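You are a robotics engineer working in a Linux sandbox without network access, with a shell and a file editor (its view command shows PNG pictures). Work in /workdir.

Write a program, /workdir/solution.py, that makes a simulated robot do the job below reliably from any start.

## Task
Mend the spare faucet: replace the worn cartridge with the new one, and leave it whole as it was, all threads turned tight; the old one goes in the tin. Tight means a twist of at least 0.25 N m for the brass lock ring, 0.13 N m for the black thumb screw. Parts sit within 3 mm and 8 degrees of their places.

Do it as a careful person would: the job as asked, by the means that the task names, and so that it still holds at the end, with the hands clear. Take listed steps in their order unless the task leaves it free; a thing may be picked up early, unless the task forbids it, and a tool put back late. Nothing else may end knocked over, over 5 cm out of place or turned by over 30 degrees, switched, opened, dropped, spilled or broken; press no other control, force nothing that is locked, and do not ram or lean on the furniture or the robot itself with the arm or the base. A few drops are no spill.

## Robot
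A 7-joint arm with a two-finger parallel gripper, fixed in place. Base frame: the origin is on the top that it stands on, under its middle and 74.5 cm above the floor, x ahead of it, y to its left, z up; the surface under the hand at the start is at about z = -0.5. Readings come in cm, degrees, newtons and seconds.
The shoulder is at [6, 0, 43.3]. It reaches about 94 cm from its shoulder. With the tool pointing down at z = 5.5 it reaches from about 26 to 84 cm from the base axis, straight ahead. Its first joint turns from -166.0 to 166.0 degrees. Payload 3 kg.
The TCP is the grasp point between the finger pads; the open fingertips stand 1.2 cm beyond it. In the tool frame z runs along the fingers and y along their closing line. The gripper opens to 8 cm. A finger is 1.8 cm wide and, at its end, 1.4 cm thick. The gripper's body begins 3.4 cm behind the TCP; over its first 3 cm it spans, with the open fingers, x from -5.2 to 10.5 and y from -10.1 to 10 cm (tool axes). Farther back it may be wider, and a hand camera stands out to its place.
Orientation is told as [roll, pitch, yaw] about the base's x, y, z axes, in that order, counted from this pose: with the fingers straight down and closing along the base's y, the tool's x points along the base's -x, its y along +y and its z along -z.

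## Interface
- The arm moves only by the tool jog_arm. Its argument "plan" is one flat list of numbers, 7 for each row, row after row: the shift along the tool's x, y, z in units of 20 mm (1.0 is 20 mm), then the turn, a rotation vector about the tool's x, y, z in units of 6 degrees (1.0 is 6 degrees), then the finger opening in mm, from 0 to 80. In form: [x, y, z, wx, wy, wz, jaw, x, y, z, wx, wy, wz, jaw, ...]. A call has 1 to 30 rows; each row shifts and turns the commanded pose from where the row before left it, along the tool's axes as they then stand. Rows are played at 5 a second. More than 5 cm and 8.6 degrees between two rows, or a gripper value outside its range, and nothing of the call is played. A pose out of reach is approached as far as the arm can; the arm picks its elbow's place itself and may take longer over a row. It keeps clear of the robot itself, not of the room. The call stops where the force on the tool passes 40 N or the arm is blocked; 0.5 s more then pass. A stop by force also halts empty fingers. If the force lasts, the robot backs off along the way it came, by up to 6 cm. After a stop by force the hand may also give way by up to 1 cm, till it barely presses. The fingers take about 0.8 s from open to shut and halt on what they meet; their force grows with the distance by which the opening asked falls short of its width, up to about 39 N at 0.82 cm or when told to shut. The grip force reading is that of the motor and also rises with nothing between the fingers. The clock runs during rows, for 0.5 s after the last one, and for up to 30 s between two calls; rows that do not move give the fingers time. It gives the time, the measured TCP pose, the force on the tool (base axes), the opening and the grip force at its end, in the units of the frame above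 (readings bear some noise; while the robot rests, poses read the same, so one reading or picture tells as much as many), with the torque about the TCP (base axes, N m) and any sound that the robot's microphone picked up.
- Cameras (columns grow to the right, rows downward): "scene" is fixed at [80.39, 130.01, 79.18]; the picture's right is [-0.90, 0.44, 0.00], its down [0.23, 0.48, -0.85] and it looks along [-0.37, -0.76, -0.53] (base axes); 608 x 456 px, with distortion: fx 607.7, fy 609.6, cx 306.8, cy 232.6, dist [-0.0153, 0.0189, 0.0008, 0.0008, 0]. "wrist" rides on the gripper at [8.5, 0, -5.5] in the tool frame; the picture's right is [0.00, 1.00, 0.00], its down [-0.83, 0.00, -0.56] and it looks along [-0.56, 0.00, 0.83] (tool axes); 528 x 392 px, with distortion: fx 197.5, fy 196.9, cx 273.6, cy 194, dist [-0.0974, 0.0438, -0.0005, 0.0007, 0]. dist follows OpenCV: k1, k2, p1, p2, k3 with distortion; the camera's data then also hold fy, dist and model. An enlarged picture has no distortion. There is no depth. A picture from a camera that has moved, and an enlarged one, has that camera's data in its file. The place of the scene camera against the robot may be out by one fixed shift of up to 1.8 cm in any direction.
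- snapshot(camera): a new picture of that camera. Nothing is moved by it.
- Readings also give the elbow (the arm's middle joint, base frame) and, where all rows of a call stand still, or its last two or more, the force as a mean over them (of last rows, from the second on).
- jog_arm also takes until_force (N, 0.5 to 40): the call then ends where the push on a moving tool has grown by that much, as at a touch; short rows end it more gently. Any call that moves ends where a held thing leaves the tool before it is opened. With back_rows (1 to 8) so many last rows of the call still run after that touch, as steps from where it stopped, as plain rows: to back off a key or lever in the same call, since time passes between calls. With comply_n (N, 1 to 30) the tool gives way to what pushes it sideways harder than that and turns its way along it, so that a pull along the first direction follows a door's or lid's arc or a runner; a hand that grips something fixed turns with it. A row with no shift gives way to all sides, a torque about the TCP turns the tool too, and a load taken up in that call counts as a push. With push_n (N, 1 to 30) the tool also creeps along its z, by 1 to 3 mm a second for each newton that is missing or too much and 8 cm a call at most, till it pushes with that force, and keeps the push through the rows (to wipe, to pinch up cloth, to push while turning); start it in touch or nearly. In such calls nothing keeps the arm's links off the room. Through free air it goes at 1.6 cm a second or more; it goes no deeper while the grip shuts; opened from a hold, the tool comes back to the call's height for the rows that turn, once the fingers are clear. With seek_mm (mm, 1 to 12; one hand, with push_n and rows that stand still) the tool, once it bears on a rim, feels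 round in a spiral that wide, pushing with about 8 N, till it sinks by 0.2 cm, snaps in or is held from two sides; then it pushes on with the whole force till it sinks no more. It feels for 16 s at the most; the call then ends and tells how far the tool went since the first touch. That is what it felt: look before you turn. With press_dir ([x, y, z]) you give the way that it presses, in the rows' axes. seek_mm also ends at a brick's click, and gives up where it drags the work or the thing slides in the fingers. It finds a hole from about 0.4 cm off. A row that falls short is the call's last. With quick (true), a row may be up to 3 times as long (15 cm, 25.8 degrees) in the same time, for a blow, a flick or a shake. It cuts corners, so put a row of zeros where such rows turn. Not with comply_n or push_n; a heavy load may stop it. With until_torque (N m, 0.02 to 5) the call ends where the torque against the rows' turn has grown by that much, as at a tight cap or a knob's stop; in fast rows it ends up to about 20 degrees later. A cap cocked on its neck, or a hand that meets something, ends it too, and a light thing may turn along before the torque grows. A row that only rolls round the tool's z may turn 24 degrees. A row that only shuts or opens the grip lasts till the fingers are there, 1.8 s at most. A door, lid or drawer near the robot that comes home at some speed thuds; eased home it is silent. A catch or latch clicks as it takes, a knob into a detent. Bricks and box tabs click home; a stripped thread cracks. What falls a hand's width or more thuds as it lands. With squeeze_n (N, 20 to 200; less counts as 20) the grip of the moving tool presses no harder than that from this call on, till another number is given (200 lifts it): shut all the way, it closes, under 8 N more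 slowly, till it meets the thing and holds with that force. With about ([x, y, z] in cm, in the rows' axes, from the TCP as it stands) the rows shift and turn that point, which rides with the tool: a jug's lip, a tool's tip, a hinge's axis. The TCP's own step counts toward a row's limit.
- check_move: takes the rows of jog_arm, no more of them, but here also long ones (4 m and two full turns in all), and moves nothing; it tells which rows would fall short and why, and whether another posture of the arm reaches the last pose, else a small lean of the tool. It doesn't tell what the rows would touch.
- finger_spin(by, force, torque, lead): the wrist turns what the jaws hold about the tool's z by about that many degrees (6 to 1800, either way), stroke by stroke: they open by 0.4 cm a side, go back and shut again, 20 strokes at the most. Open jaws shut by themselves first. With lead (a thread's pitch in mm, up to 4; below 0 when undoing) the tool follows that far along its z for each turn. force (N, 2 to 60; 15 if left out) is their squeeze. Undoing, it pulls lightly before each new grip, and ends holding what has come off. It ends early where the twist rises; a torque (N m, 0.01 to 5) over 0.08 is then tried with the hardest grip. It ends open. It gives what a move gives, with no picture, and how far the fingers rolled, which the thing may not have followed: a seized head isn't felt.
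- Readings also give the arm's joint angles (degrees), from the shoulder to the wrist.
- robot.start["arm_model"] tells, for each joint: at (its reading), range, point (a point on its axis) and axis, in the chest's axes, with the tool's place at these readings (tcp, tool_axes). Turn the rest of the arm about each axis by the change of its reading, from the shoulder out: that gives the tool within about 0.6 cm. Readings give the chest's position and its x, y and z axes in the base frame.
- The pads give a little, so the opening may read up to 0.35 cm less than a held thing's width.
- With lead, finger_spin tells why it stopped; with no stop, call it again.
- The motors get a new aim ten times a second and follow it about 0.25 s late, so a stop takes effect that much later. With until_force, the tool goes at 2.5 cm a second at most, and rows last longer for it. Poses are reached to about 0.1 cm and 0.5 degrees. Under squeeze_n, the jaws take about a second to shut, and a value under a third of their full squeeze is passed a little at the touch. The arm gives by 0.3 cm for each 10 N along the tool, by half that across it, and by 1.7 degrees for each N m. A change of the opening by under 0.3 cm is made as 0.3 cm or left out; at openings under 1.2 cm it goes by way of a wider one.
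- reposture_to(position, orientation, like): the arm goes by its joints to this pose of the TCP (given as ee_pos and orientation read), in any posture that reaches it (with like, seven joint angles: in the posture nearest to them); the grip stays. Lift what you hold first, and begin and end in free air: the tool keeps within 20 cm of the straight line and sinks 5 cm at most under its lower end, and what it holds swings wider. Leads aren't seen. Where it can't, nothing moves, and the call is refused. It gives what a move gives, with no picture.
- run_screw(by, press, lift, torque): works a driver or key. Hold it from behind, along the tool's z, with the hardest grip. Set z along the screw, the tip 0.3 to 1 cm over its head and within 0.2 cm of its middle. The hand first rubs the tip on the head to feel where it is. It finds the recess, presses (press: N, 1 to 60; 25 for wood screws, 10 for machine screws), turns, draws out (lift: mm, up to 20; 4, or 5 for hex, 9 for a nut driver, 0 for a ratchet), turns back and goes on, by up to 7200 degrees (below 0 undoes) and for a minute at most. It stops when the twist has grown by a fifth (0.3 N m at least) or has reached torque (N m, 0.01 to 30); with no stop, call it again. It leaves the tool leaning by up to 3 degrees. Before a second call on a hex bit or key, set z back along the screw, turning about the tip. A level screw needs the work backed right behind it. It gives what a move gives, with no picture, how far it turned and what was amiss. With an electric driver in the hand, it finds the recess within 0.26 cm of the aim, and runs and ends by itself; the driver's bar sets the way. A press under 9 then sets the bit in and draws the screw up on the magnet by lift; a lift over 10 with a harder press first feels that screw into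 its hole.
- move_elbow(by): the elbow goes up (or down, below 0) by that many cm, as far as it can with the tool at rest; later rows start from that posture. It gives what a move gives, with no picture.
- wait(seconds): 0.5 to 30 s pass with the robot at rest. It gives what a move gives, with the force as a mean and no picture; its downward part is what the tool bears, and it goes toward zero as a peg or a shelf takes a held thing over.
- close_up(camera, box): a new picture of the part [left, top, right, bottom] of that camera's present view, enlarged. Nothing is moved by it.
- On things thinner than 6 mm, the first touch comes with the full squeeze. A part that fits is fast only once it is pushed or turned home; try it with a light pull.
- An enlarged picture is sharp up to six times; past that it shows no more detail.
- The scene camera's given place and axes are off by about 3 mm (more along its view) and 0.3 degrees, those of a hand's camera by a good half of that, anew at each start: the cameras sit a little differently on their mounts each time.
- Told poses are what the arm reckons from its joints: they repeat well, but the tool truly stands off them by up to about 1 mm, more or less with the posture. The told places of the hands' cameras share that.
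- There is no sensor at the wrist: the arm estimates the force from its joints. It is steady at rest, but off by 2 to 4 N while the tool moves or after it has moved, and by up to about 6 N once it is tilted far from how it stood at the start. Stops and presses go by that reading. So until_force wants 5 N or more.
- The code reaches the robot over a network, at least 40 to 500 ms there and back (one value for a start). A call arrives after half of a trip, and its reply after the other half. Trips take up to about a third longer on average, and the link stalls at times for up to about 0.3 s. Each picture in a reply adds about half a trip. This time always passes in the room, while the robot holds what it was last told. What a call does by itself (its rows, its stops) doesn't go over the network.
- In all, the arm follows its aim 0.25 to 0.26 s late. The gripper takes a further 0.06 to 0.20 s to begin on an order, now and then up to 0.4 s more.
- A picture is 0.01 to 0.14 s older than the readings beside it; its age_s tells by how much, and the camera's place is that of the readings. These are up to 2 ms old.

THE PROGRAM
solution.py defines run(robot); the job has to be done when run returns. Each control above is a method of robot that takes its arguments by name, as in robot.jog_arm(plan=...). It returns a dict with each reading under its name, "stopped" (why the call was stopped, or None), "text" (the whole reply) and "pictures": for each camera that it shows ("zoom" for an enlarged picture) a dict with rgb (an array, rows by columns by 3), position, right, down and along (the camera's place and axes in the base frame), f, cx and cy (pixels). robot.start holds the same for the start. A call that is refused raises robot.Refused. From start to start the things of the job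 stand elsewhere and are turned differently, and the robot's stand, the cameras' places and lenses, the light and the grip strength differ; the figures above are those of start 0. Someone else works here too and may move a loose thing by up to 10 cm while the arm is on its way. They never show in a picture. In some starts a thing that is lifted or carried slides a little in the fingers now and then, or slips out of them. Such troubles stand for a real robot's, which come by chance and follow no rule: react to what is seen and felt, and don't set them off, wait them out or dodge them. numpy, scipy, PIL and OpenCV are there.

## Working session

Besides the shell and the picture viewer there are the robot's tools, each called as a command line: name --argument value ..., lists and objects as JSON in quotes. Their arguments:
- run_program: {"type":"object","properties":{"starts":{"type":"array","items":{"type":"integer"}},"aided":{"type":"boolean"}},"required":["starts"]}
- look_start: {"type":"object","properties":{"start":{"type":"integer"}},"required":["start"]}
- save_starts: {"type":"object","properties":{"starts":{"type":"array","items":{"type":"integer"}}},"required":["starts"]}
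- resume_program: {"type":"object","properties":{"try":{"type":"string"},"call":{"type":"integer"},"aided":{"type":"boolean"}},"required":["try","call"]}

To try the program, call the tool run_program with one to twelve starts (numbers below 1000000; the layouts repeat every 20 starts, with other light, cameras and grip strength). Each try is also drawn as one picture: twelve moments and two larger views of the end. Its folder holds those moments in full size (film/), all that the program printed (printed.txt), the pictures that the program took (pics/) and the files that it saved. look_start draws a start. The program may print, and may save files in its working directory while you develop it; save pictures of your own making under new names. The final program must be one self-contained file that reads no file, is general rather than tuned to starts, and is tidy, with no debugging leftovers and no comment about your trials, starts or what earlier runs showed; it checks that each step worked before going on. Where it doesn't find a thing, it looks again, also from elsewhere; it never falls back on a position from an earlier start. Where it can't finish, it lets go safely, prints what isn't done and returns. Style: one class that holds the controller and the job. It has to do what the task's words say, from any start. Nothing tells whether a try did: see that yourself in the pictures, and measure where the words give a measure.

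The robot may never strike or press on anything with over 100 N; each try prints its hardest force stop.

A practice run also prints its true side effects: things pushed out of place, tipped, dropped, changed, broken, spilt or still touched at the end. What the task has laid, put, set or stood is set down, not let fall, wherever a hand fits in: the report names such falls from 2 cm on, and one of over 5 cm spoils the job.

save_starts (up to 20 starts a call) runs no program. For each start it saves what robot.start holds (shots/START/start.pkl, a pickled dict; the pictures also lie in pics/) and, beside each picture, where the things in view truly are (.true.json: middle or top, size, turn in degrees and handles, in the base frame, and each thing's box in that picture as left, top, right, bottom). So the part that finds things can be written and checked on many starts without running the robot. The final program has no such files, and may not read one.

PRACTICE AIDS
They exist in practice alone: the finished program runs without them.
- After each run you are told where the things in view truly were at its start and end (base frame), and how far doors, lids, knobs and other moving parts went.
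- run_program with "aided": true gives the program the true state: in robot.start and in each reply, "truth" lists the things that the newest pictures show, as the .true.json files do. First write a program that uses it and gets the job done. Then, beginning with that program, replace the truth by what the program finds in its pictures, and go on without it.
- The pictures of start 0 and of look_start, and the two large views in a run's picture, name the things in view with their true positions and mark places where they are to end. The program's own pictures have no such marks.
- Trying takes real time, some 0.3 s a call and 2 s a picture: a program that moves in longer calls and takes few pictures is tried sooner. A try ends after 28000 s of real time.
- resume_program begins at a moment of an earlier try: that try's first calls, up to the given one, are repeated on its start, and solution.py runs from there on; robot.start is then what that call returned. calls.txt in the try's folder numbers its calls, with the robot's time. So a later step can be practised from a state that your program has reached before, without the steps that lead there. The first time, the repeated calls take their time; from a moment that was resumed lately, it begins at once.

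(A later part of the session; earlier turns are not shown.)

```bash
cd /workdir && sed -n 800,1300p dev/main.py
```

```text
        def place(view, by):
            return view.camera @ inv(view.camera @ mount_error(by)) @ rough @ nudge(by) @ scaling(scale + by[11])

        slack = np.array([1, 1, 1, 0.1, 0.1, 3, 0.3, 0.3, 0.3, 0.3, 0.3, 0.05])
        by = polish(sights, place, np.r_[np.zeros(6), x, y, np.zeros(4)], slack, (5, 4, 3, 2, 2) + (1.5,) * 6)
        if min(match(view, place(view, by), marks) for view, marks in sights) < GOOD_MATCH:
            raise RuntimeError('the views of the faucet disagree')
        self.mount_error = self.mount_error @ mount_error(by)
        self.note('faucet', 'room', rough @ shift(*by[:3]) @ turn(z=by[5]))
        self.settle(self.pose('faucet')[2, 3], self.scale * (scale + by[11]))
        # Views cannot tell the faucet's height from the camera's own; a touch on the lever does.
        offset = self.press('lever')
        self.mount_error = inv(self.mount) @ shift(z=-offset) @ self.mount @ self.mount_error
        self.settle(self.floor + offset, self.scale)

    def settle(self, floor, scale):
        """Adopt a new height of the board and a new size of the parts."""
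        if abs(floor - self.floor) > 2 or abs(scale - 1) > 0.15:
            raise RuntimeError('the measures of the faucet disagree')
        for name, (carrier, relative) in self.places.items():
            relative[2, 3] = PARTS[name].seat * scale if carrier in ('faucet', 'lever') else floor
        self.floor = self.board[2, 3] = floor
        self.scale = scale
        self.solids.update(faucet_solids(scale))

    def survey(self):
        self.find_board()
        self.note('faucet', 'lost', self.board)
        self.search('faucet')
        if (inv(self.board) @ self.pose('faucet'))[0, 0] < 0:
            self.board = self.board @ turn(z=180)
        leaflet = self.board @ shift(-self.board_size[0] - 1.8) @ turn(y=-29)
        self.furniture = STAND + moved([box(-10, 0, -40, 40, -5, 32)], leaflet)
        self.calibrate()
        self.find_tin()
        self.note('new', 'lost', self.board)
        self.search('new')
        # With the lever's height known by touch, a touch on the board settles the size of things.
        spots, costs = self.free_spots([[0, 0, 0]])
        offset = self.touch([spot @ shift(z=TIP) @ FINGERS_DOWN for spot in spots], costs, 8)
        self.settle(self.floor + offset, self.scale - offset / (PARTS['lever'].seat + PARTS['lever'].top))

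    # ------------------------------------------------------------ handling

    def find(self, name):
        """Search for a part, or for what carries it, if that is lost."""
        if 'lost' in self.chain(name):
            self.search(self.chain(name)[-2])

    def reach(self, name, goals, costs, lift):
        """Hover over one of some tool poses, given in a thing's frame, and see it there; tell which."""
        for _ in range(5):
            self.find(name)
            base, expected = self.chain(name)[-2], self.pose(name)
            chosen = self.approach([expected @ goal for goal in goals], costs, lift, base)
            if not self.see_standing(base):
                self.note(base, 'lost')
            elif spacing(expected, self.pose(name)) < 0.6 and norm(rotvec(inv(expected) @ self.pose(name))) < 12:
                return chosen
        raise RuntimeError(f'the {name} part cannot be made out from nearby')

    def grip(self, goal, width, squeeze=200):
        """Bring the open fingers round a part of some width and close them on it."""
        if spacing(self.aim, goal) < 1:
            self.go(shift(z=max(self.aim[2, 3] - goal[2, 3], 0)) @ goal)
        if not self.go(goal, 2.5, 8) and self.tool[2, 3] > goal[2, 3] + 0.3:
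            raise RuntimeError('the fingers met something on their way to a part')
        self.fingers(0, squeeze)
        if abs(self.state['width'] - width) > 0.25:
            raise RuntimeError('the fingers missed a part')

    def let_go(self):
        self.fingers(self.state['width'] + PLAY)

    def back_off(self, by, speed, target=None):
        """Move up, straight or along the fingers, whichever leaves more room."""
        self.go(self.roomiest([shift(z=by) @ self.aim, self.aim @ shift(z=-by)], target), speed)

    def release(self, carrier, pose):
        """Ease the push on the held part, let go of it and lift the hand away."""
        name = self.held()
        self.note(name, carrier, pose)
        self.rise(self.tool[2, 3] - self.aim[2, 3])
        self.let_go()
        self.back_off(4.5, 8, self.chain(name)[-2])

    def touch(self, goals, costs, force):
        """Push down with the fingertips at the best of some tool poses; tell how far above it they stop."""
        goal = goals[self.approach(goals, costs, 4.5, 'faucet')]
        if self.steer(shift(z=1.2) @ goal, 2.5, 8):
            self.steer(shift(z=-1.8) @ goal, 0.8, force)
        height = self.tool[2, 3] - goal[2, 3]
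        self.go(shift(z=max(height, 0) + 4.5) @ goal)
        return height

    def press(self, name, wrist=0):
        """Press on a fitted part; tell how far above its seat it stands."""
        part = PARTS[name]
        goals = [self.seat(name) @ turn(z=yaw) @ shift(z=part.top * self.scale + TIP) @ FINGERS_DOWN
                 for yaw in range(0, 360, part.grips)]
        self.fingers(part.straddle * self.scale)
        return self.touch(goals, [abs(wrist_turn(goal) - wrist) / 10 for goal in goals], part.push)

    def pick(self, name, goals, costs, width):
        """Grip a part with the best of some grasps and lift it clear."""
        self.fingers(width + PLAY)
        chosen = self.reach(name, goals, costs, 5 if 'faucet' in self.chain(name) else 3.5)
        carrier, pose, fitted = self.places[name][0], self.pose(name), 'faucet' in self.chain(name)
        self.grip(pose @ goals[chosen], width)
        self.note(name, 'hand')
        self.places[name][1][1, 3] = 0
        if not fitted:
            self.back_off(1.8, 3)
        elif not (self.rise(0.8, 0.5, 14 if name in FASTENERS else 32)
                  and self.rise(max(PARTS[name].clear - self.height(name), 0), 1.5, 32)):
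            self.go(pose @ goals[chosen], 1.5, 10)
            self.release(carrier, pose)
            self.threaded.add(FASTENERS.get(name, name))
            raise RuntimeError(f'the {name} part does not come off')

    def take(self, name):
        """Get a part into a grip from above, by way of the board where it is cramped or lies on its side."""
        for _ in range(4):
            if FASTENERS.get(name) in self.threaded:
                self.unscrew(FASTENERS[name])
            try:
                self.pick(name, *top_grasps(name, self.scale))
            except LookupError:
                self.pick(name, *spare_grasps(name, self.scale))
                self.park(on_side=name != 'lever')
                continue
            if name == 'screw' or self.places[name][1][2, 2] < -0.82:
                return
            self.park()
        raise RuntimeError(f'the {name} part cannot be gripped from above')

    def set_down(self, spots, costs, lift, target=None):
        """Set the held part on the best of some spots."""
        name = self.held()
        self.see_held()
        spot = spots[self.approach([spot @ inv(self.places[name][1]) for spot in spots], costs, lift, target)]
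        self.see_held()
        if target == 'tin' and not (self.see_tin(self.look()) and self.in_tin(spot[:2, 3])):
            raise RuntimeError('the tin is not where it was')
        goal = spot @ inv(self.places[name][1])
        self.go(shift(z=lift) @ goal)
        self.go(shift(z=0.6) @ goal, 2.5, 6)
        self.go(shift(z=-1.4) @ goal, 0.8, 6)
        if self.tool[2, 3] > goal[2, 3] + 0.9:
            raise RuntimeError(f'something lies under the {name} part')
        self.release('room', shift(*(self.pose(name) - spot)[:2, 3]) @ spot)
        if not self.see_standing(name):
            self.search(name)

    def free_spots(self, extent):
        """Poses on the board with room for something that spans some points, and their costs."""
        things = skin(self.shape('room'), 9)
        tall = things[things[:, 2] > self.floor + 4.5]
        green = ndimage.uniform_filter(1.0 * chart(self.look(), GREEN, self.floor, self.screens()), 12)
        wide, long = self.board_size - 5
        spots, costs = [], []
        for x, y, yaw in product(np.arange(wide, 3 - wide, -2), np.arange(-long, long, 2), range(0, 360, 45)):
            spot = self.board @ shift(x, y) @ turn(z=yaw)
            points = apply(spot, np.array(extent))[:, :2]
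            room, elbow_room = (norm(points[:, None] - others[:, :2], axis=-1).min() for others in (things, tall))
            if room > 5 and 29 < radius(spot) < 72 and inside(points, self.board, self.board_size - 3).all():
                spots.append(spot)
                costs.append(max(0, 7 - room) + max(0, 12 - elbow_room) / 2 + max(0, 4 - x) / 2 - green[cell(spot)]
                             + max(0, abs(radius(spot) - 50) - 17) / 2 + spacing(spot, self.tool) / 20)
        return spots, costs

    def park(self, on_side=False):
        """Stand the held part on a roomy place, or lay it so that the hand can come at its top."""
        name = self.held()
        spots, costs = self.free_spots([[x, 0, 0] for x in ((0, 4, 7.5) if name == 'lever' or on_side else (0,))])
        if on_side:
            spots = [spot @ lying(name, self.scale) for spot in spots]
            grasp = max(top_grasps(name, self.scale)[0], key=lambda goal: goal[0, 2] - goal[0, 0])
            goals = [spot @ grasp for spot in spots]
            costs += np.square([(wrist_turn(goal) + 45) / 40 for goal in goals]) + 50 * (self.clearance(goals) < 0.8)
        self.set_down(spots, costs, 1.5)

    def insert(self, name):
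        """Lower the held part onto its seat, feeling for the way in where it lands on a rim."""
        part = PARTS[name]
        seats = [shift(z=part.seat * self.scale) @ turn(z=yaw) for yaw in range(0, 360, part.seats)]
        self.see_held()
        for _ in range(3):
            goals = [seat @ inv(self.places[name][1]) for seat in seats]
            seat = seats[self.reach(part.carrier, goals, np.zeros(len(seats)), part.clear)]
            for height in (part.clear - 0.3, part.entry + 0.5):
                if not self.see_held():
                    raise RuntimeError(f'the {name} part sits askew in the fingers')
                goal = self.pose(part.carrier) @ seat @ inv(self.places[name][1])
                self.steer(shift(z=height) @ goal, 2.0, 8)
            self.steer(shift(z=part.entry + 0.25) @ goal, 0.8, 6)
            self.steer(shift(z=-0.6) @ goal, 0.8, 6)
            if self.height(name) > (part.entry - 0.15 if name == 'new' else 0.75):
                self.play([self.aim] * 3, push_n=6, seek_mm=3, press_dir=(-self.aim[2, :3]).tolist())
            if name == 'new':
                self.rise(-self.height(name) - 1, 0.8, part.push)
            if self.height(name) < 0.9:
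                return self.release(part.carrier, self.seat(name))
            self.rise(part.clear - self.height(name), 1.5, 32)
        raise RuntimeError(f'the {name} part does not go on')

    # ------------------------------------------------------------ threads

    def grip_thread(self, name, height, wrist, squeeze):
        """Swing the open fingers round a threaded part, some height above its seat, and grip it."""
        goal = over(self.seat(name), PARTS[name].tips * self.scale + TIP + height, wrist)
        self.roll(wrist_turn(self.aim) - wrist, 110)
        self.grip(goal, PARTS[name].width * self.scale, squeeze)

    def hover_thread(self, name, wrist):
        self.fingers(PARTS[name].width * self.scale + PLAY)
        goal = over(self.seat(name), PARTS[name].tips * self.scale + TIP, wrist)
        self.reach('faucet', [inv(self.pose('faucet')) @ goal @ turn(z=yaw) for yaw in (0, 120, 240)], [0, 5, 5], 5)

    def unscrew(self, name):
        """Turn a part until it lifts freely, and leave it resting on its thread."""
        thread = THREADS[name]
        self.hover_thread(name, -110)
        self.grip_thread(name, 0, -110, 200)
        self.roll(-45, 25)
        self.let_go()
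        for stroke in range(14):
            self.grip_thread(name, thread.pitch * min(stroke * 220 / 360, thread.turns), -110, 20)
            free = self.roll(-220, until_torque=RUNNING_TWIST)
            loose = (stroke > 2 or not free) and self.rise(0.6, 0.6, 7)
            if loose:
                self.rise(-0.5, 1.0)
            self.let_go()
            if loose:
                self.note(name, PARTS[name].carrier, shift(z=thread.pitch * thread.turns) @ self.seat(name))
                self.threaded.remove(name)
                return self.rise(5)
        raise RuntimeError(f'the {name} does not come undone')

    def twist(self, limit=np.inf):
        """The torque met while rolling on in small steps, which stop at a limit."""
        readings = []
        while len(readings) < 10:
            self.roll(2.5)
            readings.append(self.state['moment'][2])
            if len(readings) > 1 and min(readings[-2:]) > limit:
                return min(readings[-2:])
        return np.mean(readings[2:])

    def tighten(self, name):
        """Run a part down its thread with a light grip, then turn it with the hardest until it resists twice."""
        thread = THREADS[name]
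        self.hover_thread(name, 110)
        turns_left = thread.turns
        for _ in range(24):
            self.grip_thread(name, thread.pitch * max(turns_left, 0), 125, 20)
            self.rise(-0.15)
            free = self.roll(190, 35, until_torque=RUNNING_TWIST)
            turns_left -= (125 - wrist_turn(self.aim)) / 360
            self.let_go()
            if (turns_left < 0 or not free) and self.feels_tight(name):
                break
        else:
            raise RuntimeError(f'the {name} does not tighten')
        self.rise(5)
        self.note(name, PARTS[name].carrier, self.seat(name))
        if self.press(name) > 0.2:
            raise RuntimeError(f'the {name} binds above its seat')

    def feels_tight(self, name):
        thread = THREADS[name]
        wrist, idle = wrist_turn(self.aim), self.twist()
        for _ in range(2):
            self.grip_thread(name, 0, wrist, 200)
            twist = self.twist(idle + thread.ample) - idle
            self.let_go()
            if twist < thread.tight:
                return False
        return True

    # ------------------------------------------------------------ the job

    def remove(self, name):
        """Take a part off the faucet and stand it on the board."""
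        self.find(name)
        if 'faucet' in self.chain(name):
            self.take(name)
            if name == 'lever' and 'lever' in self.chain('screw'):
                self.note('screw', 'lever', self.seat('screw'))
            self.park()

    def discard(self, name):
        """Stand a part in the tin."""
        self.find(name)
        if not self.in_tin((self.pose(name) @ shift(z=3))[:2, 3]):
            if self.setbacks:
                self.find_tin()
            self.take(name)
            along = [0, *np.linspace(-1, 1, 4) * (self.tin_size[1] - 3.3)]
            spots = [self.pose('tin') @ shift(0, y, TIN_FLOOR) @ turn(z=yaw) for y in along for yaw in range(0, 360, 45)]
            costs = [spacing(spot, self.pose('tin')) + 2 * max(0, radius(spot) - 76) for spot in spots]
            self.set_down(spots, costs, 5, 'tin')
        if not self.in_tin((self.pose(name) @ shift(z=3))[:2, 3]):
            raise RuntimeError(f'the {name} part is not in the tin')

    def fit(self, name):
        """Put a part on the faucet, and press it home unless it is threaded."""
        if name == 'screw' and 'faucet' in self.chain(name):
            if self.press(name) > -0.5:
                return
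            self.note(name, 'lost', self.board)
        self.take(name)
        self.insert(name)
        if name not in THREADS:
            for wrist in (0, -90, 45):
                height = self.press(name, wrist)
                if abs(height) < 0.15:
                    return
            self.note(name, PARTS[name].carrier if height > 0 else 'lost', shift(z=height) @ self.seat(name))
            raise RuntimeError(f'the {name} part is not home')

    def get_clear(self):
        """Put down whatever is held and lift the hand away."""
        try:
            if self.held():
                name = self.held()
                on_faucet = spacing(self.pose(name), self.pose('faucet')) < 3
                self.rise(max(PARTS[name].clear - self.height(name), 0) if on_faucet else 1.5, 1.5, 32)
                self.park()
        except self.troubles:
            if self.held():
                self.rise(self.floor - self.aim[2, 3], 2.0, 6)
                self.release('lost', self.pose(self.held()))
        self.fingers(self.state['width'] + 1.5 if self.opening == 0 else self.opening)
        self.rise(np.clip(self.floor + 24 - self.aim[2, 3], 0, 6))

    def attempt(self, step, *arguments):
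        """Try a step a few times, getting clear after each setback; tell the last setback if it never works."""
        setback = None
        for self.setbacks in range(6):
            try:
                if setback:
                    self.get_clear()
                step(*arguments)
                return None
            except self.troubles as trouble:
                setback = trouble
        return setback

    def mend(self):
        steps = [('find the faucet, the tin and the new cartridge', self.survey),
                 ('take off the thumb screw and the lever', self.remove, 'lever'),
                 ('take off the dome', self.remove, 'dome'),
                 ('take off the lock ring', self.remove, 'ring'),
                 ('put the worn cartridge in the tin', self.discard, 'worn'),
                 ('fit the new cartridge', self.fit, 'new'),
                 ('fit the lock ring', self.fit, 'ring'),
                 ('tighten the lock ring', self.tighten, 'ring'),
                 ('fit the dome', self.fit, 'dome'),
                 ('fit the lever', self.fit, 'lever'),
                 ('fit the thumb screw', self.fit, 'screw'),
                 ('tighten the thumb screw', self.tighten, 'screw')]
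        setback = None
        while steps and not (setback := self.attempt(*steps[0][1:])):
            del steps[0]
        self.attempt(self.get_clear)
        print(f'Not done ({setback}): ' + '; '.join(step[0] for step in steps) if steps else 'The faucet is mended.')


def run(robot):
    FaucetMender(robot).mend()
```

```bash
cd /workdir && cat dev/harness.py dev/mk.py dev/ed.py dev/x2.py dev/show.py dev/off.py
```

```text
# ================================================================ DEV HARNESS
import pickle, traceback, time, base64, zlib, sys
NAMES = {'new cartridge': 'new', 'worn cartridge': 'worn', 'tap lever': 'lever', 'chrome dome': 'dome', 'black thumb screw': 'screw', 'brass lock ring': 'ring', 'spare faucet': 'faucet', 'scrap': 'tin', 'tap parts board': 'board'}
CENTRE = {'new': (0, 0, 3.55), 'worn': (0, 0, 3.55), 'lever': (3.27, 0, 1.35), 'dome': (0, 0, 1.38), 'screw': (0, 0, 1.17), 'ring': (0, 0, .85), 'faucet': (3.13, 0, 5.0), 'tin': (0, 0, .45)}
KEEP = ('aim', 'opening', 'lens', 'mount', 'mount_error', 'tints', 'floor', 'scale', 'furniture', 'board', 'board_size', 'tin_size', 'places', 'threaded')
LOG = open('log.txt', 'w'); PICS = []; LAST = {}
np.set_printoptions(suppress=True, precision=2, linewidth=200)
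_locate, _study = locate, study
def study(picture, *a):
    d = dict(picture); d['rgb'] = cv2.imencode('.jpg', picture['rgb'], [1, 95])[1]
    PICS.append(dict(pic=d, args=a, tag='', camera='wrist')); return _study(picture, *a)
def locate(view, solids, guesses, scatter, screens, pivot=None):
    LAST['r'] = r = _locate(view, solids, guesses, scatter, screens, pivot); return r
class Proxy:
    def __init__(self, robot): self._r = robot; self.n = 0; self.start = robot.start; self.Refused = robot.Refused; self.job = None
    def __getattr__(self, k):
        f = getattr(self._r, k)
        def g(**a):
            self.n += 1; r = f(**a)
            if self.job: self.job.absorb(k, a, r)
            return r
        return g
class Done(BaseException): pass
class Dev(FaucetMender):
    def log(self, *a): print(self.robot.n, f"{self.state['clock']:.0f}s", *[round(float(v), 3) if isinstance(v, (float, np.floating)) else v for v in a], file=LOG, flush=True)
    def absorb(self, k, a, r):
        if 'elbow' in r and self.board is not None: self.elbows.append(apply(inv(self.pose('faucet')), np.array([r['elbow']]))[0, 0])
        if r.get('heard'): self.log('heard', r['heard'])
        if k == 'check_move' and 'fall short' in r['text']: self.log('check', r['text'][:130])
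        if r.get('stopped') and "row's line" not in r['stopped']: self.log('STOP', r['stopped'][:70], r.get('the tool went since the first touch', ''), r['moment'][2], r['joint angles'][6])
        if k == 'move_elbow': self.log('elbow', self.state['elbow'], r['elbow'], np.subtract(r['ee_pos'], self.state['ee_pos']), r['joint angles'])
        for t in r.get('truth') or []:
            n = NAMES.get(t['name'])
            if n:
                t['c'] = np.array(t.get('centre', t.get('top'))); o = self.T.get(n); self.T[n] = t
                if o is not None and n in self.places and 'hand' not in self.chain(n) and norm(o['c'] - t['c']) > 0.9: self.log('!! MOVED', n, o['c'], t['c'], t.get('tilt'), 'tool', self.tool[:3, 3])
    def error(self, n, pose):
        if n not in self.T: return ''
        t = self.T[n]; e = apply(pose, np.array([CENTRE[n]]) * self.scale)[0] - t['c']; p = {'new': 90, 'worn': 90, 'tin': 180}.get(n, 360)
        tilt = np.degrees(np.arccos(np.clip(pose[2, 2], -1, 1)))
        return f"err {e} tilt {tilt:.1f}/{t.get('tilt')}" + ('' if n in ('ring', 'dome', 'screw') else f" yaw {(heading(pose) - t['yaw'] + 90 + p / 2) % p - p / 2:.1f}")
    def yaws(self):
        T = self.T
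        if all(n in T for n in ('faucet', 'lever', 'new')): f = T['faucet']['yaw']; return f"F{f:.0f} L{(T['lever']['yaw'] - f + 180) % 360 - 180:.0f}/{T['lever']['tilt']} N{(T['new']['yaw'] - f + 45) % 90 - 45:.0f}"
    def snap(self):
        d = {k: getattr(self, k) for k in KEEP}; d['lens'] = {**self.lens, 'rgb': self.lens['rgb'].shape}; d['furniture'] = self.furniture[2:]; d['tin'] = self.solids.get('tin')
        return pickle.loads(pickle.dumps(d))
    def restore(self, d):
        vars(self).update(d); self.lens = {**self.lens, 'rgb': np.zeros(self.lens['rgb'], np.uint8)}; self.furniture = STAND + self.furniture
        self.solids = faucet_solids(self.scale)
        if d['tin']: self.solids['tin'] = d['tin']
    def look(self, *a):
        v = super().look(*a); s = self.snap(); s['furniture'] = []
        PICS[-1].update(snap=s, tool=self.tool, width=self.state['width'], truth=dict(self.T), tag='wide'); return v
    def see(self, name, scatter, guesses=None, *a):
        c = self.places[name][0]; before = self.pose(name); t0 = time.process_time(); ok = super().see(name, scatter, guesses, *a); score, pose = LAST['r']
        PICS[-1].update(tag=f'{name} {c} {score:.2f}', name=name, scatter=scatter, guesses=guesses, result=(score, pose))
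        d = inv(self.tool) @ pose @ inv(before) @ self.tool
        self.log('see' if ok else 'MISS', f'#{len(PICS) - 1}', name, c, score, self.error(name, pose), f'chg {d[:3, 3]} {rotvec(d).round(1)}' if c == 'hand' else '', f'{time.process_time() - t0:.1f}s')
        return ok
    def see_tin(self, view):
        ok = super().see_tin(view); self.log('tin', f'#{len(PICS) - 1}', ok, ok and (self.error('tin', self.pose('tin')), self.tin_size * 2), self.T.get('tin', {}).get('size')); return ok
    def find_board(self):
        super().find_board(); t = self.T.get('board', {}); self.log('board', self.board[:2, 3], heading(self.board), self.board_size * 2, t.get('c'), t.get('yaw'), t.get('size'))
    def calibrate(self):
        super().calibrate(); self.log('CAL', self.scale, 'floor', self.floor, self.T.get('faucet', {}).get('foot_top_z'), self.error('dome', self.pose('dome')), self.mount_error[:3, 3], rotvec(self.mount_error))
    def press(self, name, *a, **k):
        h = super().press(name, *a, **k); self.log('PRESS', name, h, self.T.get(name, {}).get('tilt'), self.yaws()); return h
    def grip(self, goal, width, squeeze=200):
        name = sys._getframe(1).f_locals.get('name')
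        try: super().grip(goal, width, squeeze)
        finally: self.log('grip' if sys._getframe(1).f_code.co_name == 'pick' else '  stroke', name, self.state['width'] / self.scale, self.state['grip_force'], (inv(goal) @ self.tool)[:3, 3], self.state['contact_force'], self.T.get(name, {}).get('yaw'), self.yaws())
    def survey(self):
        super().survey(); self.log('SURVEY', self.scale, 'floor', self.floor, self.T.get('faucet', {}).get('foot_top_z'))
    def approach(self, goals, costs, lift, target=None):
        t0 = time.process_time(); i = super().approach(goals, costs, lift, target); g = goals[i]
        if len(goals) > 3: self.log('approach', len(goals), 'wrist', round(wrist_turn(g)), 'lean', round(np.degrees(np.arccos(min(1, -g[2, 2])))), 'gap', self.clearance([g], target), 'at', (inv(self.board) @ g)[:2, 3], 'r', round(radius(g)), f'{time.process_time() - t0:.1f}s')
        return i
    def twist(self, *a):
        r = super().twist(*a); self.log('  twist', r, *a); return r
    def steer(self, goal, speed, force):
        ok = super().steer(goal, speed, force)
        if self.held(): n = self.held(); self.log('  steer', ok, 'h', self.height(n), 'off', (self.pose(n) - self.seat(n))[:2, 3], self.state['contact_force'], 'tilt', self.T.get(n, {}).get('tilt'))
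        return ok
    def release(self, carrier, pose):
        n = self.held(); self.log('release', n, carrier, 'dz', self.pose(n)[2, 3] - pose[2, 3], self.state['contact_force'], 'tilt', self.T.get(n, {}).get('tilt'), self.yaws()); super().release(carrier, pose)
    def attempt(self, step, *a):
        key = ' '.join([step.__name__, *a])
        if self.skip:
            if key != self.skip: return None
            self.skip = None
        self.log('====', key, 'elbow', self.elbows and np.array([min(self.elbows), max(self.elbows), self.elbows[-1]]).round()); self.elbows = []; abs(self.state['joint angles'][2]) > 50 and self.log('!! POSTURE', self.state['joint angles']); self.states[key] = (self.robot.n, self.snap())
        if key == CONFIG.get('stop'): raise Done()
        if key in CONFIG: CONFIG[key](self)
        def logged(*a):
            try: step(*a)
            except self.troubles as e:
                self.log('!! SETBACK', e, [f.name for f in traceback.extract_tb(e.__traceback__)][1:], self.state['joint angles']); raise
        return super().attempt(logged, *a)
    def verdict(self):
        T = self.T
        if not all(n in T for n in PARTS): return
        f = T['faucet']; z0 = f['foot_top_z'][0]
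        self.log('END', {n: (round(T[n]['foot_top_z'][0] - z0 - (PARTS[n].seat + 11.93 * (n == 'screw')) * float(self.scale), 2), T[n]['tilt']) for n in PARTS if n != 'worn'},
                 'lever yaw', T['lever']['yaw'] - f['yaw'], 'new yaw', (T['new']['yaw'] - f['yaw'] + 45) % 90 - 45, 'worn', T['worn']['c'] - T['tin']['c'], 'faucet', f['yaw'] - self.yaw0 if hasattr(self, 'yaw0') else '')
def run(robot):
    p = Proxy(robot)
    if 'resume' in CONFIG:
        j = Dev.__new__(Dev); j.robot = p; j.troubles = RuntimeError, LookupError, robot.Refused; j.setbacks, j.dice = 0, np.random.default_rng(0); j.threaded = set(); j.skip, blob = CONFIG['resume']; j.restore(pickle.loads(zlib.decompress(base64.b64decode(blob)))); j.read(robot.wait(seconds=0.5)); p.n = CONFIG['call'] + 1
    else: j = Dev(p); j.skip = None
    j.T = {}; j.elbows = []; j.states = {}; p.job = j; j.absorb('', {}, robot.start)
    if 'faucet' in j.T: j.yaw0 = j.T['faucet']['yaw']
    try: j.mend()
    except Done: pass
    except Exception: j.log('CRASH', traceback.format_exc())
    finally:
        j.verdict(); pickle.dump(PICS, open('pics.pkl', 'wb')); pickle.dump(j.states, open('states.pkl', 'wb'))
CONFIG = {}
"""mk.py [stop=key] [resume=run:key] [extra=file]"""
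import sys, pickle, zlib, base64
s = open('/workdir/dev/main.py').read() + open('/workdir/dev/harness.py').read()
for a in sys.argv[1:]:
    k, v = a.split('=', 1)
    if k == 'stop': s += f"CONFIG['stop'] = {v!r}\n"
    if k == 'extra': s += open(v).read()
    if k == 'resume':
        run, key = v.split(':'); n, d = pickle.load(open(f'/workdir/runs/{run}/states.pkl', 'rb'))[key]; print('resume at call', n)
        s += f"CONFIG['resume'] = {key!r}, {base64.b64encode(zlib.compress(pickle.dumps(d)))!r}\nCONFIG['call'] = {n}\n"
compile(s, 'solution.py', 'exec'); open('/workdir/solution.py', 'w').write(s)
class Ed:
    def __init__(s,p='/workdir/dev/main.py'): s.p=p; s.s=open(p).read()
    def rep(s,a,b):
        assert s.s.count(a)==1,(s.s.count(a),a); s.s=s.s.replace(a,b)
    def span(s,a,b,new):
        i=s.s.index(a); j=s.s.index(b,i); s.s=s.s[:i]+new+s.s[j:]
    def save(s): compile(s.s,s.p,'exec'); open(s.p,'w').write(s.s)
def hook(j):
    j.aim = j.tool; j.opening = 0; j.note('ring', 'lost', shift(z=2) @ j.seat('ring')); j.get_clear()
CONFIG['remove ring'] = hook
import sys, pickle, cv2, numpy as np
def load(run):
    P = pickle.load(open(f'{run}/pics.pkl','rb'))
    for p in P: p['pic']['rgb'] = cv2.imdecode(p['pic']['rgb'], cv2.IMREAD_UNCHANGED)
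    return P
def sheet(ims, out, cols=4, w=440, labels=None):
    T=[]
    for i,im in enumerate(ims):
        h=int(w*392/528); t=cv2.resize(im,(w,h),interpolation=cv2.INTER_AREA).copy()
        if labels: cv2.putText(t,str(labels[i]),(4,16),cv2.FONT_HERSHEY_SIMPLEX,0.5,(255,255,0),1,cv2.LINE_AA)
        T.append(t)
    while len(T)%cols: T.append(np.zeros_like(T[0]))
    M=np.vstack([np.hstack(T[i:i+cols]) for i in range(0,len(T),cols)])
    cv2.imwrite(out,M[...,::-1])
if __name__=='__main__':
    P=load(sys.argv[1])
    if len(sys.argv)==2:
        for i,p in enumerate(P): print(i,p['tag'],p['camera'],p['pic']['rgb'].shape, round(p['pic']['f']))
    else:
        idx=eval(sys.argv[2]); sheet([P[i]['pic']['rgb'] for i in idx],'m1.png',int(sys.argv[3]) if len(sys.argv)>3 else 4,int(sys.argv[4]) if len(sys.argv)>4 else 440,[f"{i} {P[i]['tag']}" for i in idx])
def pick(items, cols=4, w=440):
    ims=[];lab=[]
    for run,tag,*k in items:
        P=[p for p in load('runs/'+run) if p['tag']==tag]
        if not P: continue
        p=P[k[0] if k else -1]; ims.append(p['pic']['rgb']); lab.append(run[4:]+' '+tag)
    sheet(ims,'m1.png',cols,w,lab)
import sys, pickle; sys.path.insert(0,'/workdir/dev')
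from main import *
import main
np.set_printoptions(suppress=True, precision=2, linewidth=200)
class Fake:
    Refused=KeyError
    def check_move(self,plan): return {'text':''}
def job(run,key=None,snap=None):
    d=snap or pickle.load(open(f'/workdir/runs/{run}/states.pkl','rb'))[key][1]
    j=FaucetMender.__new__(FaucetMender); vars(j).update(d); j.furniture=STAND+j.furniture; j.solids=faucet_solids(j.scale)
    if d['tin']: j.solids['tin']=d['tin']
    j.tool=j.aim; j.state={'width':j.opening}; j.robot=Fake(); j.setbacks=0; j.dice=np.random.default_rng(0); return j
```

```bash
cd /workdir && python3 dev/mk.py && cp dev/main.py dev/main_030.py
```

```text
(no output)
```

run_program --starts '[23,25,29,31,32,33,34,39,40,41,42,43]' --aided true

```text
start 23: the program ran to its end; ended at 641 s after 398 calls; force stops 0; side effects: none; picture: runs/031_start23/film.png
truly, at the start (base frame, cm): new cartridge middle [25.8, 16.5, 3.7], turned -78.0 degrees; tap lever middle [43.5, 32.7, 13.3], turned -141.0 degrees; chrome dome middle [45.5, 30.2, 10.4], turned -141.0 degrees; black thumb screw middle [45.5, 30.2, 13.8], turned -36.0 degrees; scrap top [55.4, 50.1, 0.7], turned -141.0 degrees; spare faucet middle [43.6, 32.6, 5.2], turned -141.0 degrees; tap parts board middle [42.2, 34.3, -0.2], turned -141.0 degrees; tin middle [55.4, 50.1, 1.6], turned -141.0 degrees
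truly, at the end (base frame, cm): new cartridge middle [25.8, 16.5, 3.7], turned -78.0 degrees; tap lever middle [43.5, 32.7, 13.3], turned -141.0 degrees; chrome dome middle [45.5, 30.2, 10.4], turned -141.0 degrees; black thumb screw middle [45.5, 30.2, 13.8], turned -36.0 degrees; scrap top [55.4, 50.1, 0.7], turned -141.0 degrees; spare faucet middle [43.6, 32.6, 5.2], turned -141.0 degrees; tap parts board middle [42.2, 34.3, -0.2], turned -141.0 degrees; tin middle [55.4, 50.1, 1.6], turned -141.0 degrees; tap leaflet middle [58.8, 7.6, 12.7], turned -131.0 degrees
Not done (no clear way within reach): find the faucet, the tin and the new cartridge; take off the thumb screw and the lever; take off the dome; take off the lock ring; put the worn cartridge in the tin; fit the new cartridge; fit the lock ring; tighten the lock ring; fit the dome; fit the lever; fit the thumb screw; tighten the thumb screw

start 25: the program ran to its end; ended at 735 s after 384 calls; force stops 0; side effects: none; picture: runs/031_start25/film.png
truly, at the start (base frame, cm): new cartridge middle [28.8, 1.2, 3.9], turned -175.0 degrees; tap lever middle [51.8, 4.6, 13.8], turned -176.0 degrees; chrome dome middle [52.0, 1.2, 10.9], turned -176.0 degrees; black thumb screw middle [52.0, 1.2, 14.5], turned 177.0 degrees; scrap top [71.6, 11.8, 0.6], turned -176.0 degrees; tap leaflet middle [55.1, -26.1, 13.3], turned -165.0 degrees; spare faucet middle [51.8, 4.5, 5.4], turned -176.0 degrees; tap parts board middle [51.6, 6.6, -0.2], turned -176.0 degrees
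truly, at the end (base frame, cm): new cartridge middle [28.8, 1.2, 3.9], turned -175.0 degrees; tap lever middle [51.8, 4.6, 13.8], turned -176.0 degrees; chrome dome middle [52.0, 1.2, 10.9], turned -176.0 degrees; black thumb screw middle [52.0, 1.2, 14.5], turned 177.0 degrees; scrap top [71.6, 11.8, 0.6], turned -176.0 degrees; spare faucet middle [51.8, 4.5, 5.4], turned -176.0 degrees; tap parts board middle [51.6, 6.6, -0.2], turned -176.0 degrees; tin middle [71.6, 11.8, 1.5], turned -176.0 degrees; tap leaflet middle [55.1, -26.1, 13.3], turned -165.0 degrees
Not done (no clear way within reach): find the faucet, the tin and the new cartridge; take off the thumb screw and the lever; take off the dome; take off the lock ring; put the worn cartridge in the tin; fit the new cartridge; fit the lock ring; tighten the lock ring; fit the dome; fit the lever; fit the thumb screw; tighten the thumb screw

start 29: the program ran to its end; ended at 157 s after 90 calls; force stops 0; side effects: pressed on lower ledge with the arm or base; picture: runs/031_start29/film.png
truly, at the start (base frame, cm): new cartridge middle [28.6, -1.7, 3.9], turned 163.0 degrees; tap lever middle [46.3, 8.6, 13.2], turned -169.0 degrees; chrome dome middle [46.8, 5.5, 10.3], turned -169.0 degrees; black thumb screw middle [46.8, 5.5, 13.7], turned -169.0 degrees; scrap top [65.0, 17.8, 0.8], turned -169.0 degrees; spare faucet middle [46.3, 8.4, 5.3], turned -169.0 degrees; tap parts board middle [45.9, 10.5, 0.0], turned -169.0 degrees
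truly, at the end (base frame, cm): new cartridge middle [28.6, -1.7, 3.9], turned 163.0 degrees; tap lever middle [46.3, 8.6, 13.2], turned -169.0 degrees; chrome dome middle [46.8, 5.5, 10.3], turned -169.0 degrees; black thumb screw middle [46.8, 5.5, 13.7], turned -169.0 degrees; scrap top [65.0, 17.8, 0.8], turned -169.0 degrees; spare faucet middle [46.3, 8.4, 5.3], turned -169.0 degrees; tap parts board middle [45.9, 10.5, 0.0], turned -169.0 degrees; tin middle [65.0, 17.8, 1.7], turned -169.0 degrees; tap leaflet middle [47.9, -19.5, 13.0], turned -172.0 degrees
Not done (stopped in row 1: the arm was blocked (forearm on something outside); the commanded pose is now the measured one): find the faucet, the tin and the new cartridge; take off the thumb screw and the lever; take off the dome; take off the lock ring; put the worn cartridge in the tin; fit the new cartridge; fit the lock ring; tighten the lock ring; fit the dome; fit the lever; fit the thumb screw; tighten the thumb screw

start 31: the program ran to its end; ended at 637 s after 370 calls; force stops 0; side effects: none; picture: runs/031_start31/film.png
truly, at the start (base frame, cm): new cartridge middle [43.1, 17.2, 3.7], turned 125.0 degrees; tap lever middle [47.4, 28.9, 13.3], turned -142.0 degrees; chrome dome middle [49.4, 26.3, 10.5], turned -142.0 degrees; black thumb screw middle [49.4, 26.3, 14.0], turned -85.0 degrees; scrap top [59.9, 45.7, 0.5], turned -142.0 degrees; spare faucet middle [47.5, 28.7, 5.2], turned -142.0 degrees; tap parts board middle [46.2, 30.4, -0.3], turned -142.0 degrees; tin middle [59.9, 45.7, 1.4], turned -142.0 degrees
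truly, at the end (base frame, cm): new cartridge middle [43.1, 17.2, 3.7], turned 125.0 degrees; tap lever middle [47.4, 28.9, 13.3], turned -143.0 degrees; chrome dome middle [49.4, 26.3, 10.5], turned -142.0 degrees; black thumb screw middle [49.4, 26.3, 14.0], turned -85.0 degrees; scrap top [59.9, 45.7, 0.5], turned -142.0 degrees; spare faucet middle [47.5, 28.7, 5.2], turned -142.0 degrees; tap parts board middle [46.2, 30.4, -0.3], turned -142.0 degrees; tin middle [59.9, 45.7, 1.4], turned -142.0 degrees; tap leaflet middle [68.0, 4.6, 12.8], turned -140.0 degrees
Not done (no clear way within reach): find the faucet, the tin and the new cartridge; take off the thumb screw and the lever; take off the dome; take off the lock ring; put the worn cartridge in the tin; fit the new cartridge; fit the lock ring; tighten the lock ring; fit the dome; fit the lever; fit the thumb screw; tighten the thumb screw

start 32: the program ran to its end; ended at 632 s after 386 calls; force stops 0; side effects: none; picture: runs/031_start32/film.png
truly, at the start (base frame, cm): new cartridge middle [17.0, 26.5, 3.7], turned -163.0 degrees; tap lever middle [16.2, 44.2, 13.0], turned -101.0 degrees; chrome dome middle [19.4, 43.6, 10.2], turned -101.0 degrees; black thumb screw middle [19.4, 43.6, 13.7], turned -38.0 degrees; scrap top [14.3, 65.0, 0.6], turned -101.0 degrees; tap leaflet middle [40.1, 34.8, 12.4], turned -97.0 degrees
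truly, at the end (base frame, cm): new cartridge middle [17.0, 26.6, 3.7], turned -163.0 degrees; tap lever middle [16.2, 44.2, 13.0], turned -101.0 degrees; chrome dome middle [19.4, 43.6, 10.2], turned -101.0 degrees; black thumb screw middle [19.4, 43.6, 13.7], turned -38.0 degrees; scrap top [14.3, 65.0, 0.6], turned -101.0 degrees; spare faucet middle [16.4, 44.2, 5.1], turned -101.0 degrees; tap parts board middle [14.2, 44.6, -0.2], turned -101.0 degrees; tap leaflet middle [40.1, 34.8, 12.4], turned -97.0 degrees; tin middle [14.3, 65.0, 1.5], turned -101.0 degrees
Not done (no clear way within reach): find the faucet, the tin and the new cartridge; take off the thumb screw and the lever; take off the dome; take off the lock ring; put the worn cartridge in the tin; fit the new cartridge; fit the lock ring; tighten the lock ring; fit the dome; fit the lever; fit the thumb screw; tighten the thumb screw

start 33: the program ran to its end; ended at 648 s after 386 calls; force stops 0; side effects: none; picture: runs/031_start33/film.png
truly, at the start (base frame, cm): new cartridge middle [32.0, 13.5, 3.9], turned -140.0 degrees; tap lever middle [42.6, 27.5, 13.3], turned -142.0 degrees; chrome dome middle [44.6, 24.9, 10.5], turned -142.0 degrees; black thumb screw middle [44.6, 24.9, 14.0], turned -70.0 degrees; scrap top [55.6, 45.1, 0.8], turned -142.0 degrees
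truly, at the end (base frame, cm): new cartridge middle [32.0, 13.5, 3.9], turned -140.0 degrees; tap lever middle [42.6, 27.5, 13.3], turned -142.0 degrees; chrome dome middle [44.6, 24.9, 10.5], turned -142.0 degrees; black thumb screw middle [44.6, 24.9, 14.0], turned -70.0 degrees; scrap top [55.6, 45.1, 0.8], turned -142.0 degrees; spare faucet middle [42.7, 27.3, 5.3], turned -142.0 degrees; tap parts board middle [41.3, 29.1, -0.1], turned -142.0 degrees; tin middle [55.6, 45.1, 1.8], turned -142.0 degrees; tap leaflet middle [53.3, 1.8, 13.4], turned -137.0 degrees
Not done (no clear way within reach): find the faucet, the tin and the new cartridge; take off the thumb screw and the lever; take off the dome; take off the lock ring; put the worn cartridge in the tin; fit the new cartridge; fit the lock ring; tighten the lock ring; fit the dome; fit the lever; fit the thumb screw; tighten the thumb screw

start 34: the program ran to its end; ended at 673 s after 358 calls; force stops 0; side effects: none; picture: runs/031_start34/film.png
truly, at the start (base frame, cm): new cartridge middle [46.0, 16.6, 3.7], turned -3.0 degrees; tap lever middle [54.0, 21.9, 13.1], turned -145.0 degrees; chrome dome middle [55.9, 19.3, 10.3], turned -145.0 degrees; black thumb screw middle [55.9, 19.3, 13.8], turned 174.0 degrees; scrap top [68.2, 39.0, 0.6], turned -145.0 degrees; spare faucet middle [54.1, 21.8, 5.2], turned -145.0 degrees; tap parts board middle [52.9, 23.5, -0.2], turned -145.0 degrees
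truly, at the end (base frame, cm): new cartridge middle [46.0, 16.6, 3.7], turned -3.0 degrees; tap lever middle [54.0, 21.9, 13.1], turned -145.0 degrees; chrome dome middle [55.9, 19.3, 10.3], turned -145.0 degrees; black thumb screw middle [55.9, 19.3, 13.8], turned 174.0 degrees; scrap top [68.2, 39.0, 0.6], turned -145.0 degrees; spare faucet middle [54.1, 21.8, 5.2], turned -145.0 degrees; tap parts board middle [52.9, 23.5, -0.2], turned -145.0 degrees; tin middle [68.2, 39.0, 1.5], turned -145.0 degrees; tap leaflet middle [69.1, -2.4, 13.7], turned -154.0 degrees
Not done (no clear way within reach): find the faucet, the tin and the new cartridge; take off the thumb screw and the lever; take off the dome; take off the lock ring; put the worn cartridge in the tin; fit the new cartridge; fit the lock ring; tighten the lock ring; fit the dome; fit the lever; fit the thumb screw; tighten the thumb screw

start 39: the program ran to its end; ended at 729 s after 388 calls; force stops 0; side effects: none; picture: runs/031_start39/film.png
truly, at the start (base frame, cm): new cartridge middle [44.5, 25.9, 3.6], turned 103.0 degrees; tap lever middle [49.1, 40.6, 13.3], turned -133.0 degrees; chrome dome middle [51.5, 38.4, 10.3], turned -133.0 degrees; black thumb screw middle [51.5, 38.4, 13.8], turned -68.0 degrees; scrap top [58.6, 59.5, 0.5], turned -133.0 degrees; spare faucet middle [49.3, 40.5, 5.1], turned -133.0 degrees; tap leaflet middle [69.7, 22.2, 12.4], turned -132.0 degrees; tap parts board middle [47.6, 42.1, -0.4], turned -133.0 degrees; tin middle [58.6, 59.5, 1.4], turned -133.0 degrees
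truly, at the end (base frame, cm): new cartridge middle [44.5, 25.9, 3.6], turned 103.0 degrees; tap lever middle [49.2, 40.7, 13.3], turned -133.0 degrees; chrome dome middle [51.5, 38.4, 10.3], turned -133.0 degrees; black thumb screw middle [51.5, 38.4, 13.8], turned -68.0 degrees; scrap top [58.6, 59.5, 0.5], turned -133.0 degrees; spare faucet middle [49.3, 40.5, 5.1], turned -133.0 degrees; tap parts board middle [47.6, 42.1, -0.4], turned -133.0 degrees; tin middle [58.6, 59.5, 1.4], turned -133.0 degrees; tap leaflet middle [69.7, 22.2, 12.4], turned -132.0 degrees
Not done (no clear way within reach): find the faucet, the tin and the new cartridge; take off the thumb screw and the lever; take off the dome; take off the lock ring; put the worn cartridge in the tin; fit the new cartridge; fit the lock ring; tighten the lock ring; fit the dome; fit the lever; fit the thumb screw; tighten the thumb screw

start 40: the program ran to its end; ended at 768 s after 424 calls; force stops 0; side effects: none; picture: runs/031_start40/film.png
truly, at the start (base frame, cm): new cartridge middle [30.3, 18.6, 4.0], turned -57.0 degrees; tap lever middle [36.9, 33.5, 13.9], turned -138.0 degrees; chrome dome middle [39.1, 31.0, 10.9], turned -138.0 degrees; black thumb screw middle [39.1, 31.0, 14.4], turned -138.0 degrees; scrap top [48.4, 51.6, 0.9], turned -138.0 degrees; spare faucet middle [37.0, 33.4, 5.5], turned -138.0 degrees; tap parts board middle [35.6, 35.0, 0.0], turned -138.0 degrees; tin middle [48.4, 51.6, 1.8], turned -138.0 degrees
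truly, at the end (base frame, cm): new cartridge middle [30.3, 18.6, 4.0], turned -57.0 degrees; tap lever middle [36.9, 33.5, 13.9], turned -138.0 degrees; chrome dome middle [39.1, 31.0, 10.9], turned -138.0 degrees; black thumb screw middle [39.1, 31.0, 14.4], turned -138.0 degrees; scrap top [48.4, 51.6, 0.9], turned -138.0 degrees; spare faucet middle [37.0, 33.4, 5.5], turned -138.0 degrees; tap parts board middle [35.6, 35.0, 0.0], turned -138.0 degrees; tin middle [48.4, 51.6, 1.8], turned -138.0 degrees; tap leaflet middle [51.2, 8.4, 13.4], turned -136.0 degrees
Not done (no clear way within reach): find the faucet, the tin and the new cartridge; take off the thumb screw and the lever; take off the dome; take off the lock ring; put the worn cartridge in the tin; fit the new cartridge; fit the lock ring; tighten the lock ring; fit the dome; fit the lever; fit the thumb screw; tighten the thumb screw

start 41: the program ran to its end; ended at 649 s after 417 calls; force stops 0; side effects: none; picture: runs/031_start41/film.png
truly, at the start (base frame, cm): new cartridge middle [21.2, 30.7, 3.5], turned -32.0 degrees; tap lever middle [21.1, 47.2, 13.1], turned -101.0 degrees; chrome dome middle [24.3, 46.5, 10.2], turned -101.0 degrees; black thumb screw middle [24.3, 46.5, 13.7], turned 116.0 degrees; scrap top [19.2, 69.1, 0.3], turned -101.0 degrees; spare faucet middle [21.2, 47.1, 4.9], turned -101.0 degrees
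truly, at the end (base frame, cm): new cartridge middle [21.2, 30.7, 3.5], turned -32.0 degrees; tap lever middle [21.1, 47.2, 13.1], turned -101.0 degrees; chrome dome middle [24.3, 46.5, 10.2], turned -101.0 degrees; black thumb screw middle [24.3, 46.5, 13.7], turned 116.0 degrees; scrap top [19.2, 69.1, 0.3], turned -101.0 degrees; spare faucet middle [21.2, 47.1, 4.9], turned -101.0 degrees; tap parts board middle [19.0, 47.6, -0.5], turned -101.0 degrees; tin middle [19.2, 69.1, 1.1], turned -101.0 degrees; tap leaflet middle [46.1, 34.2, 13.0], turned -100.0 degrees
Not done (no clear way within reach): find the faucet, the tin and the new cartridge; take off the thumb screw and the lever; take off the dome; take off the lock ring; put the worn cartridge in the tin; fit the new cartridge; fit the lock ring; tighten the lock ring; fit the dome; fit the lever; fit the thumb screw; tighten the thumb screw

start 42: the program ran to its end; ended at 726 s after 399 calls; force stops 0; side effects: none; picture: runs/031_start42/film.png
truly, at the start (base frame, cm): new cartridge middle [51.4, 17.1, 3.8], turned 82.0 degrees; tap lever middle [54.6, 31.7, 13.1], turned -141.0 degrees; chrome dome middle [56.6, 29.2, 10.3], turned -141.0 degrees; black thumb screw middle [56.6, 29.2, 13.6], turned -141.0 degrees; scrap top [67.7, 49.6, 0.8], turned -141.0 degrees; tap leaflet middle [69.7, 10.2, 13.1], turned -140.0 degrees; spare faucet middle [54.7, 31.6, 5.2], turned -141.0 degrees
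truly, at the end (base frame, cm): new cartridge middle [51.4, 17.1, 3.8], turned 82.0 degrees; tap lever middle [54.7, 31.7, 13.1], turned -141.0 degrees; chrome dome middle [56.6, 29.2, 10.3], turned -141.0 degrees; black thumb screw middle [56.6, 29.2, 13.6], turned -141.0 degrees; scrap top [67.7, 49.6, 0.8], turned -141.0 degrees; spare faucet middle [54.7, 31.6, 5.2], turned -141.0 degrees; tap parts board middle [53.4, 33.3, 0.0], turned -141.0 degrees; tap leaflet middle [69.7, 10.2, 13.1], turned -140.0 degrees; tin middle [67.7, 49.6, 1.8], turned -141.0 degrees
Not done (no clear way within reach): find the faucet, the tin and the new cartridge; take off the thumb screw and the lever; take off the dome; take off the lock ring; put the worn cartridge in the tin; fit the new cartridge; fit the lock ring; tighten the lock ring; fit the dome; fit the lever; fit the thumb screw; tighten the thumb screw

start 43: the program ran to its end; ended at 881 s after 425 calls; force stops 0; side effects: none; picture: runs/031_start43/film.png
truly, at the start (base frame, cm): new cartridge middle [25.8, 16.5, 3.7], turned -78.0 degrees; tap lever middle [43.5, 32.7, 13.3], turned -141.0 degrees; chrome dome middle [45.5, 30.2, 10.4], turned -141.0 degrees; black thumb screw middle [45.5, 30.2, 13.8], turned -36.0 degrees; scrap top [55.4, 50.1, 0.7], turned -141.0 degrees; tap leaflet middle [58.8, 7.6, 12.7], turned -131.0 degrees
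truly, at the end (base frame, cm): new cartridge middle [25.8, 16.5, 3.7], turned -78.0 degrees; tap lever middle [43.6, 32.8, 13.3], turned -141.0 degrees; chrome dome middle [45.5, 30.2, 10.4], turned -141.0 degrees; black thumb screw middle [45.5, 30.2, 13.8], turned -36.0 degrees; scrap top [55.4, 50.1, 0.7], turned -141.0 degrees; spare faucet middle [43.6, 32.6, 5.2], turned -141.0 degrees; tap parts board middle [42.2, 34.3, -0.2], turned -141.0 degrees; tin middle [55.4, 50.1, 1.6], turned -141.0 degrees; tap leaflet middle [58.8, 7.6, 12.7], turned -131.0 degrees
Not done (no clear way within reach): find the faucet, the tin and the new cartridge; take off the thumb screw and the lever; take off the dome; take off the lock ring; put the worn cartridge in the tin; fit the new cartridge; fit the lock ring; tighten the lock ring; fit the dome; fit the lever; fit the thumb screw; tighten the thumb screw
```

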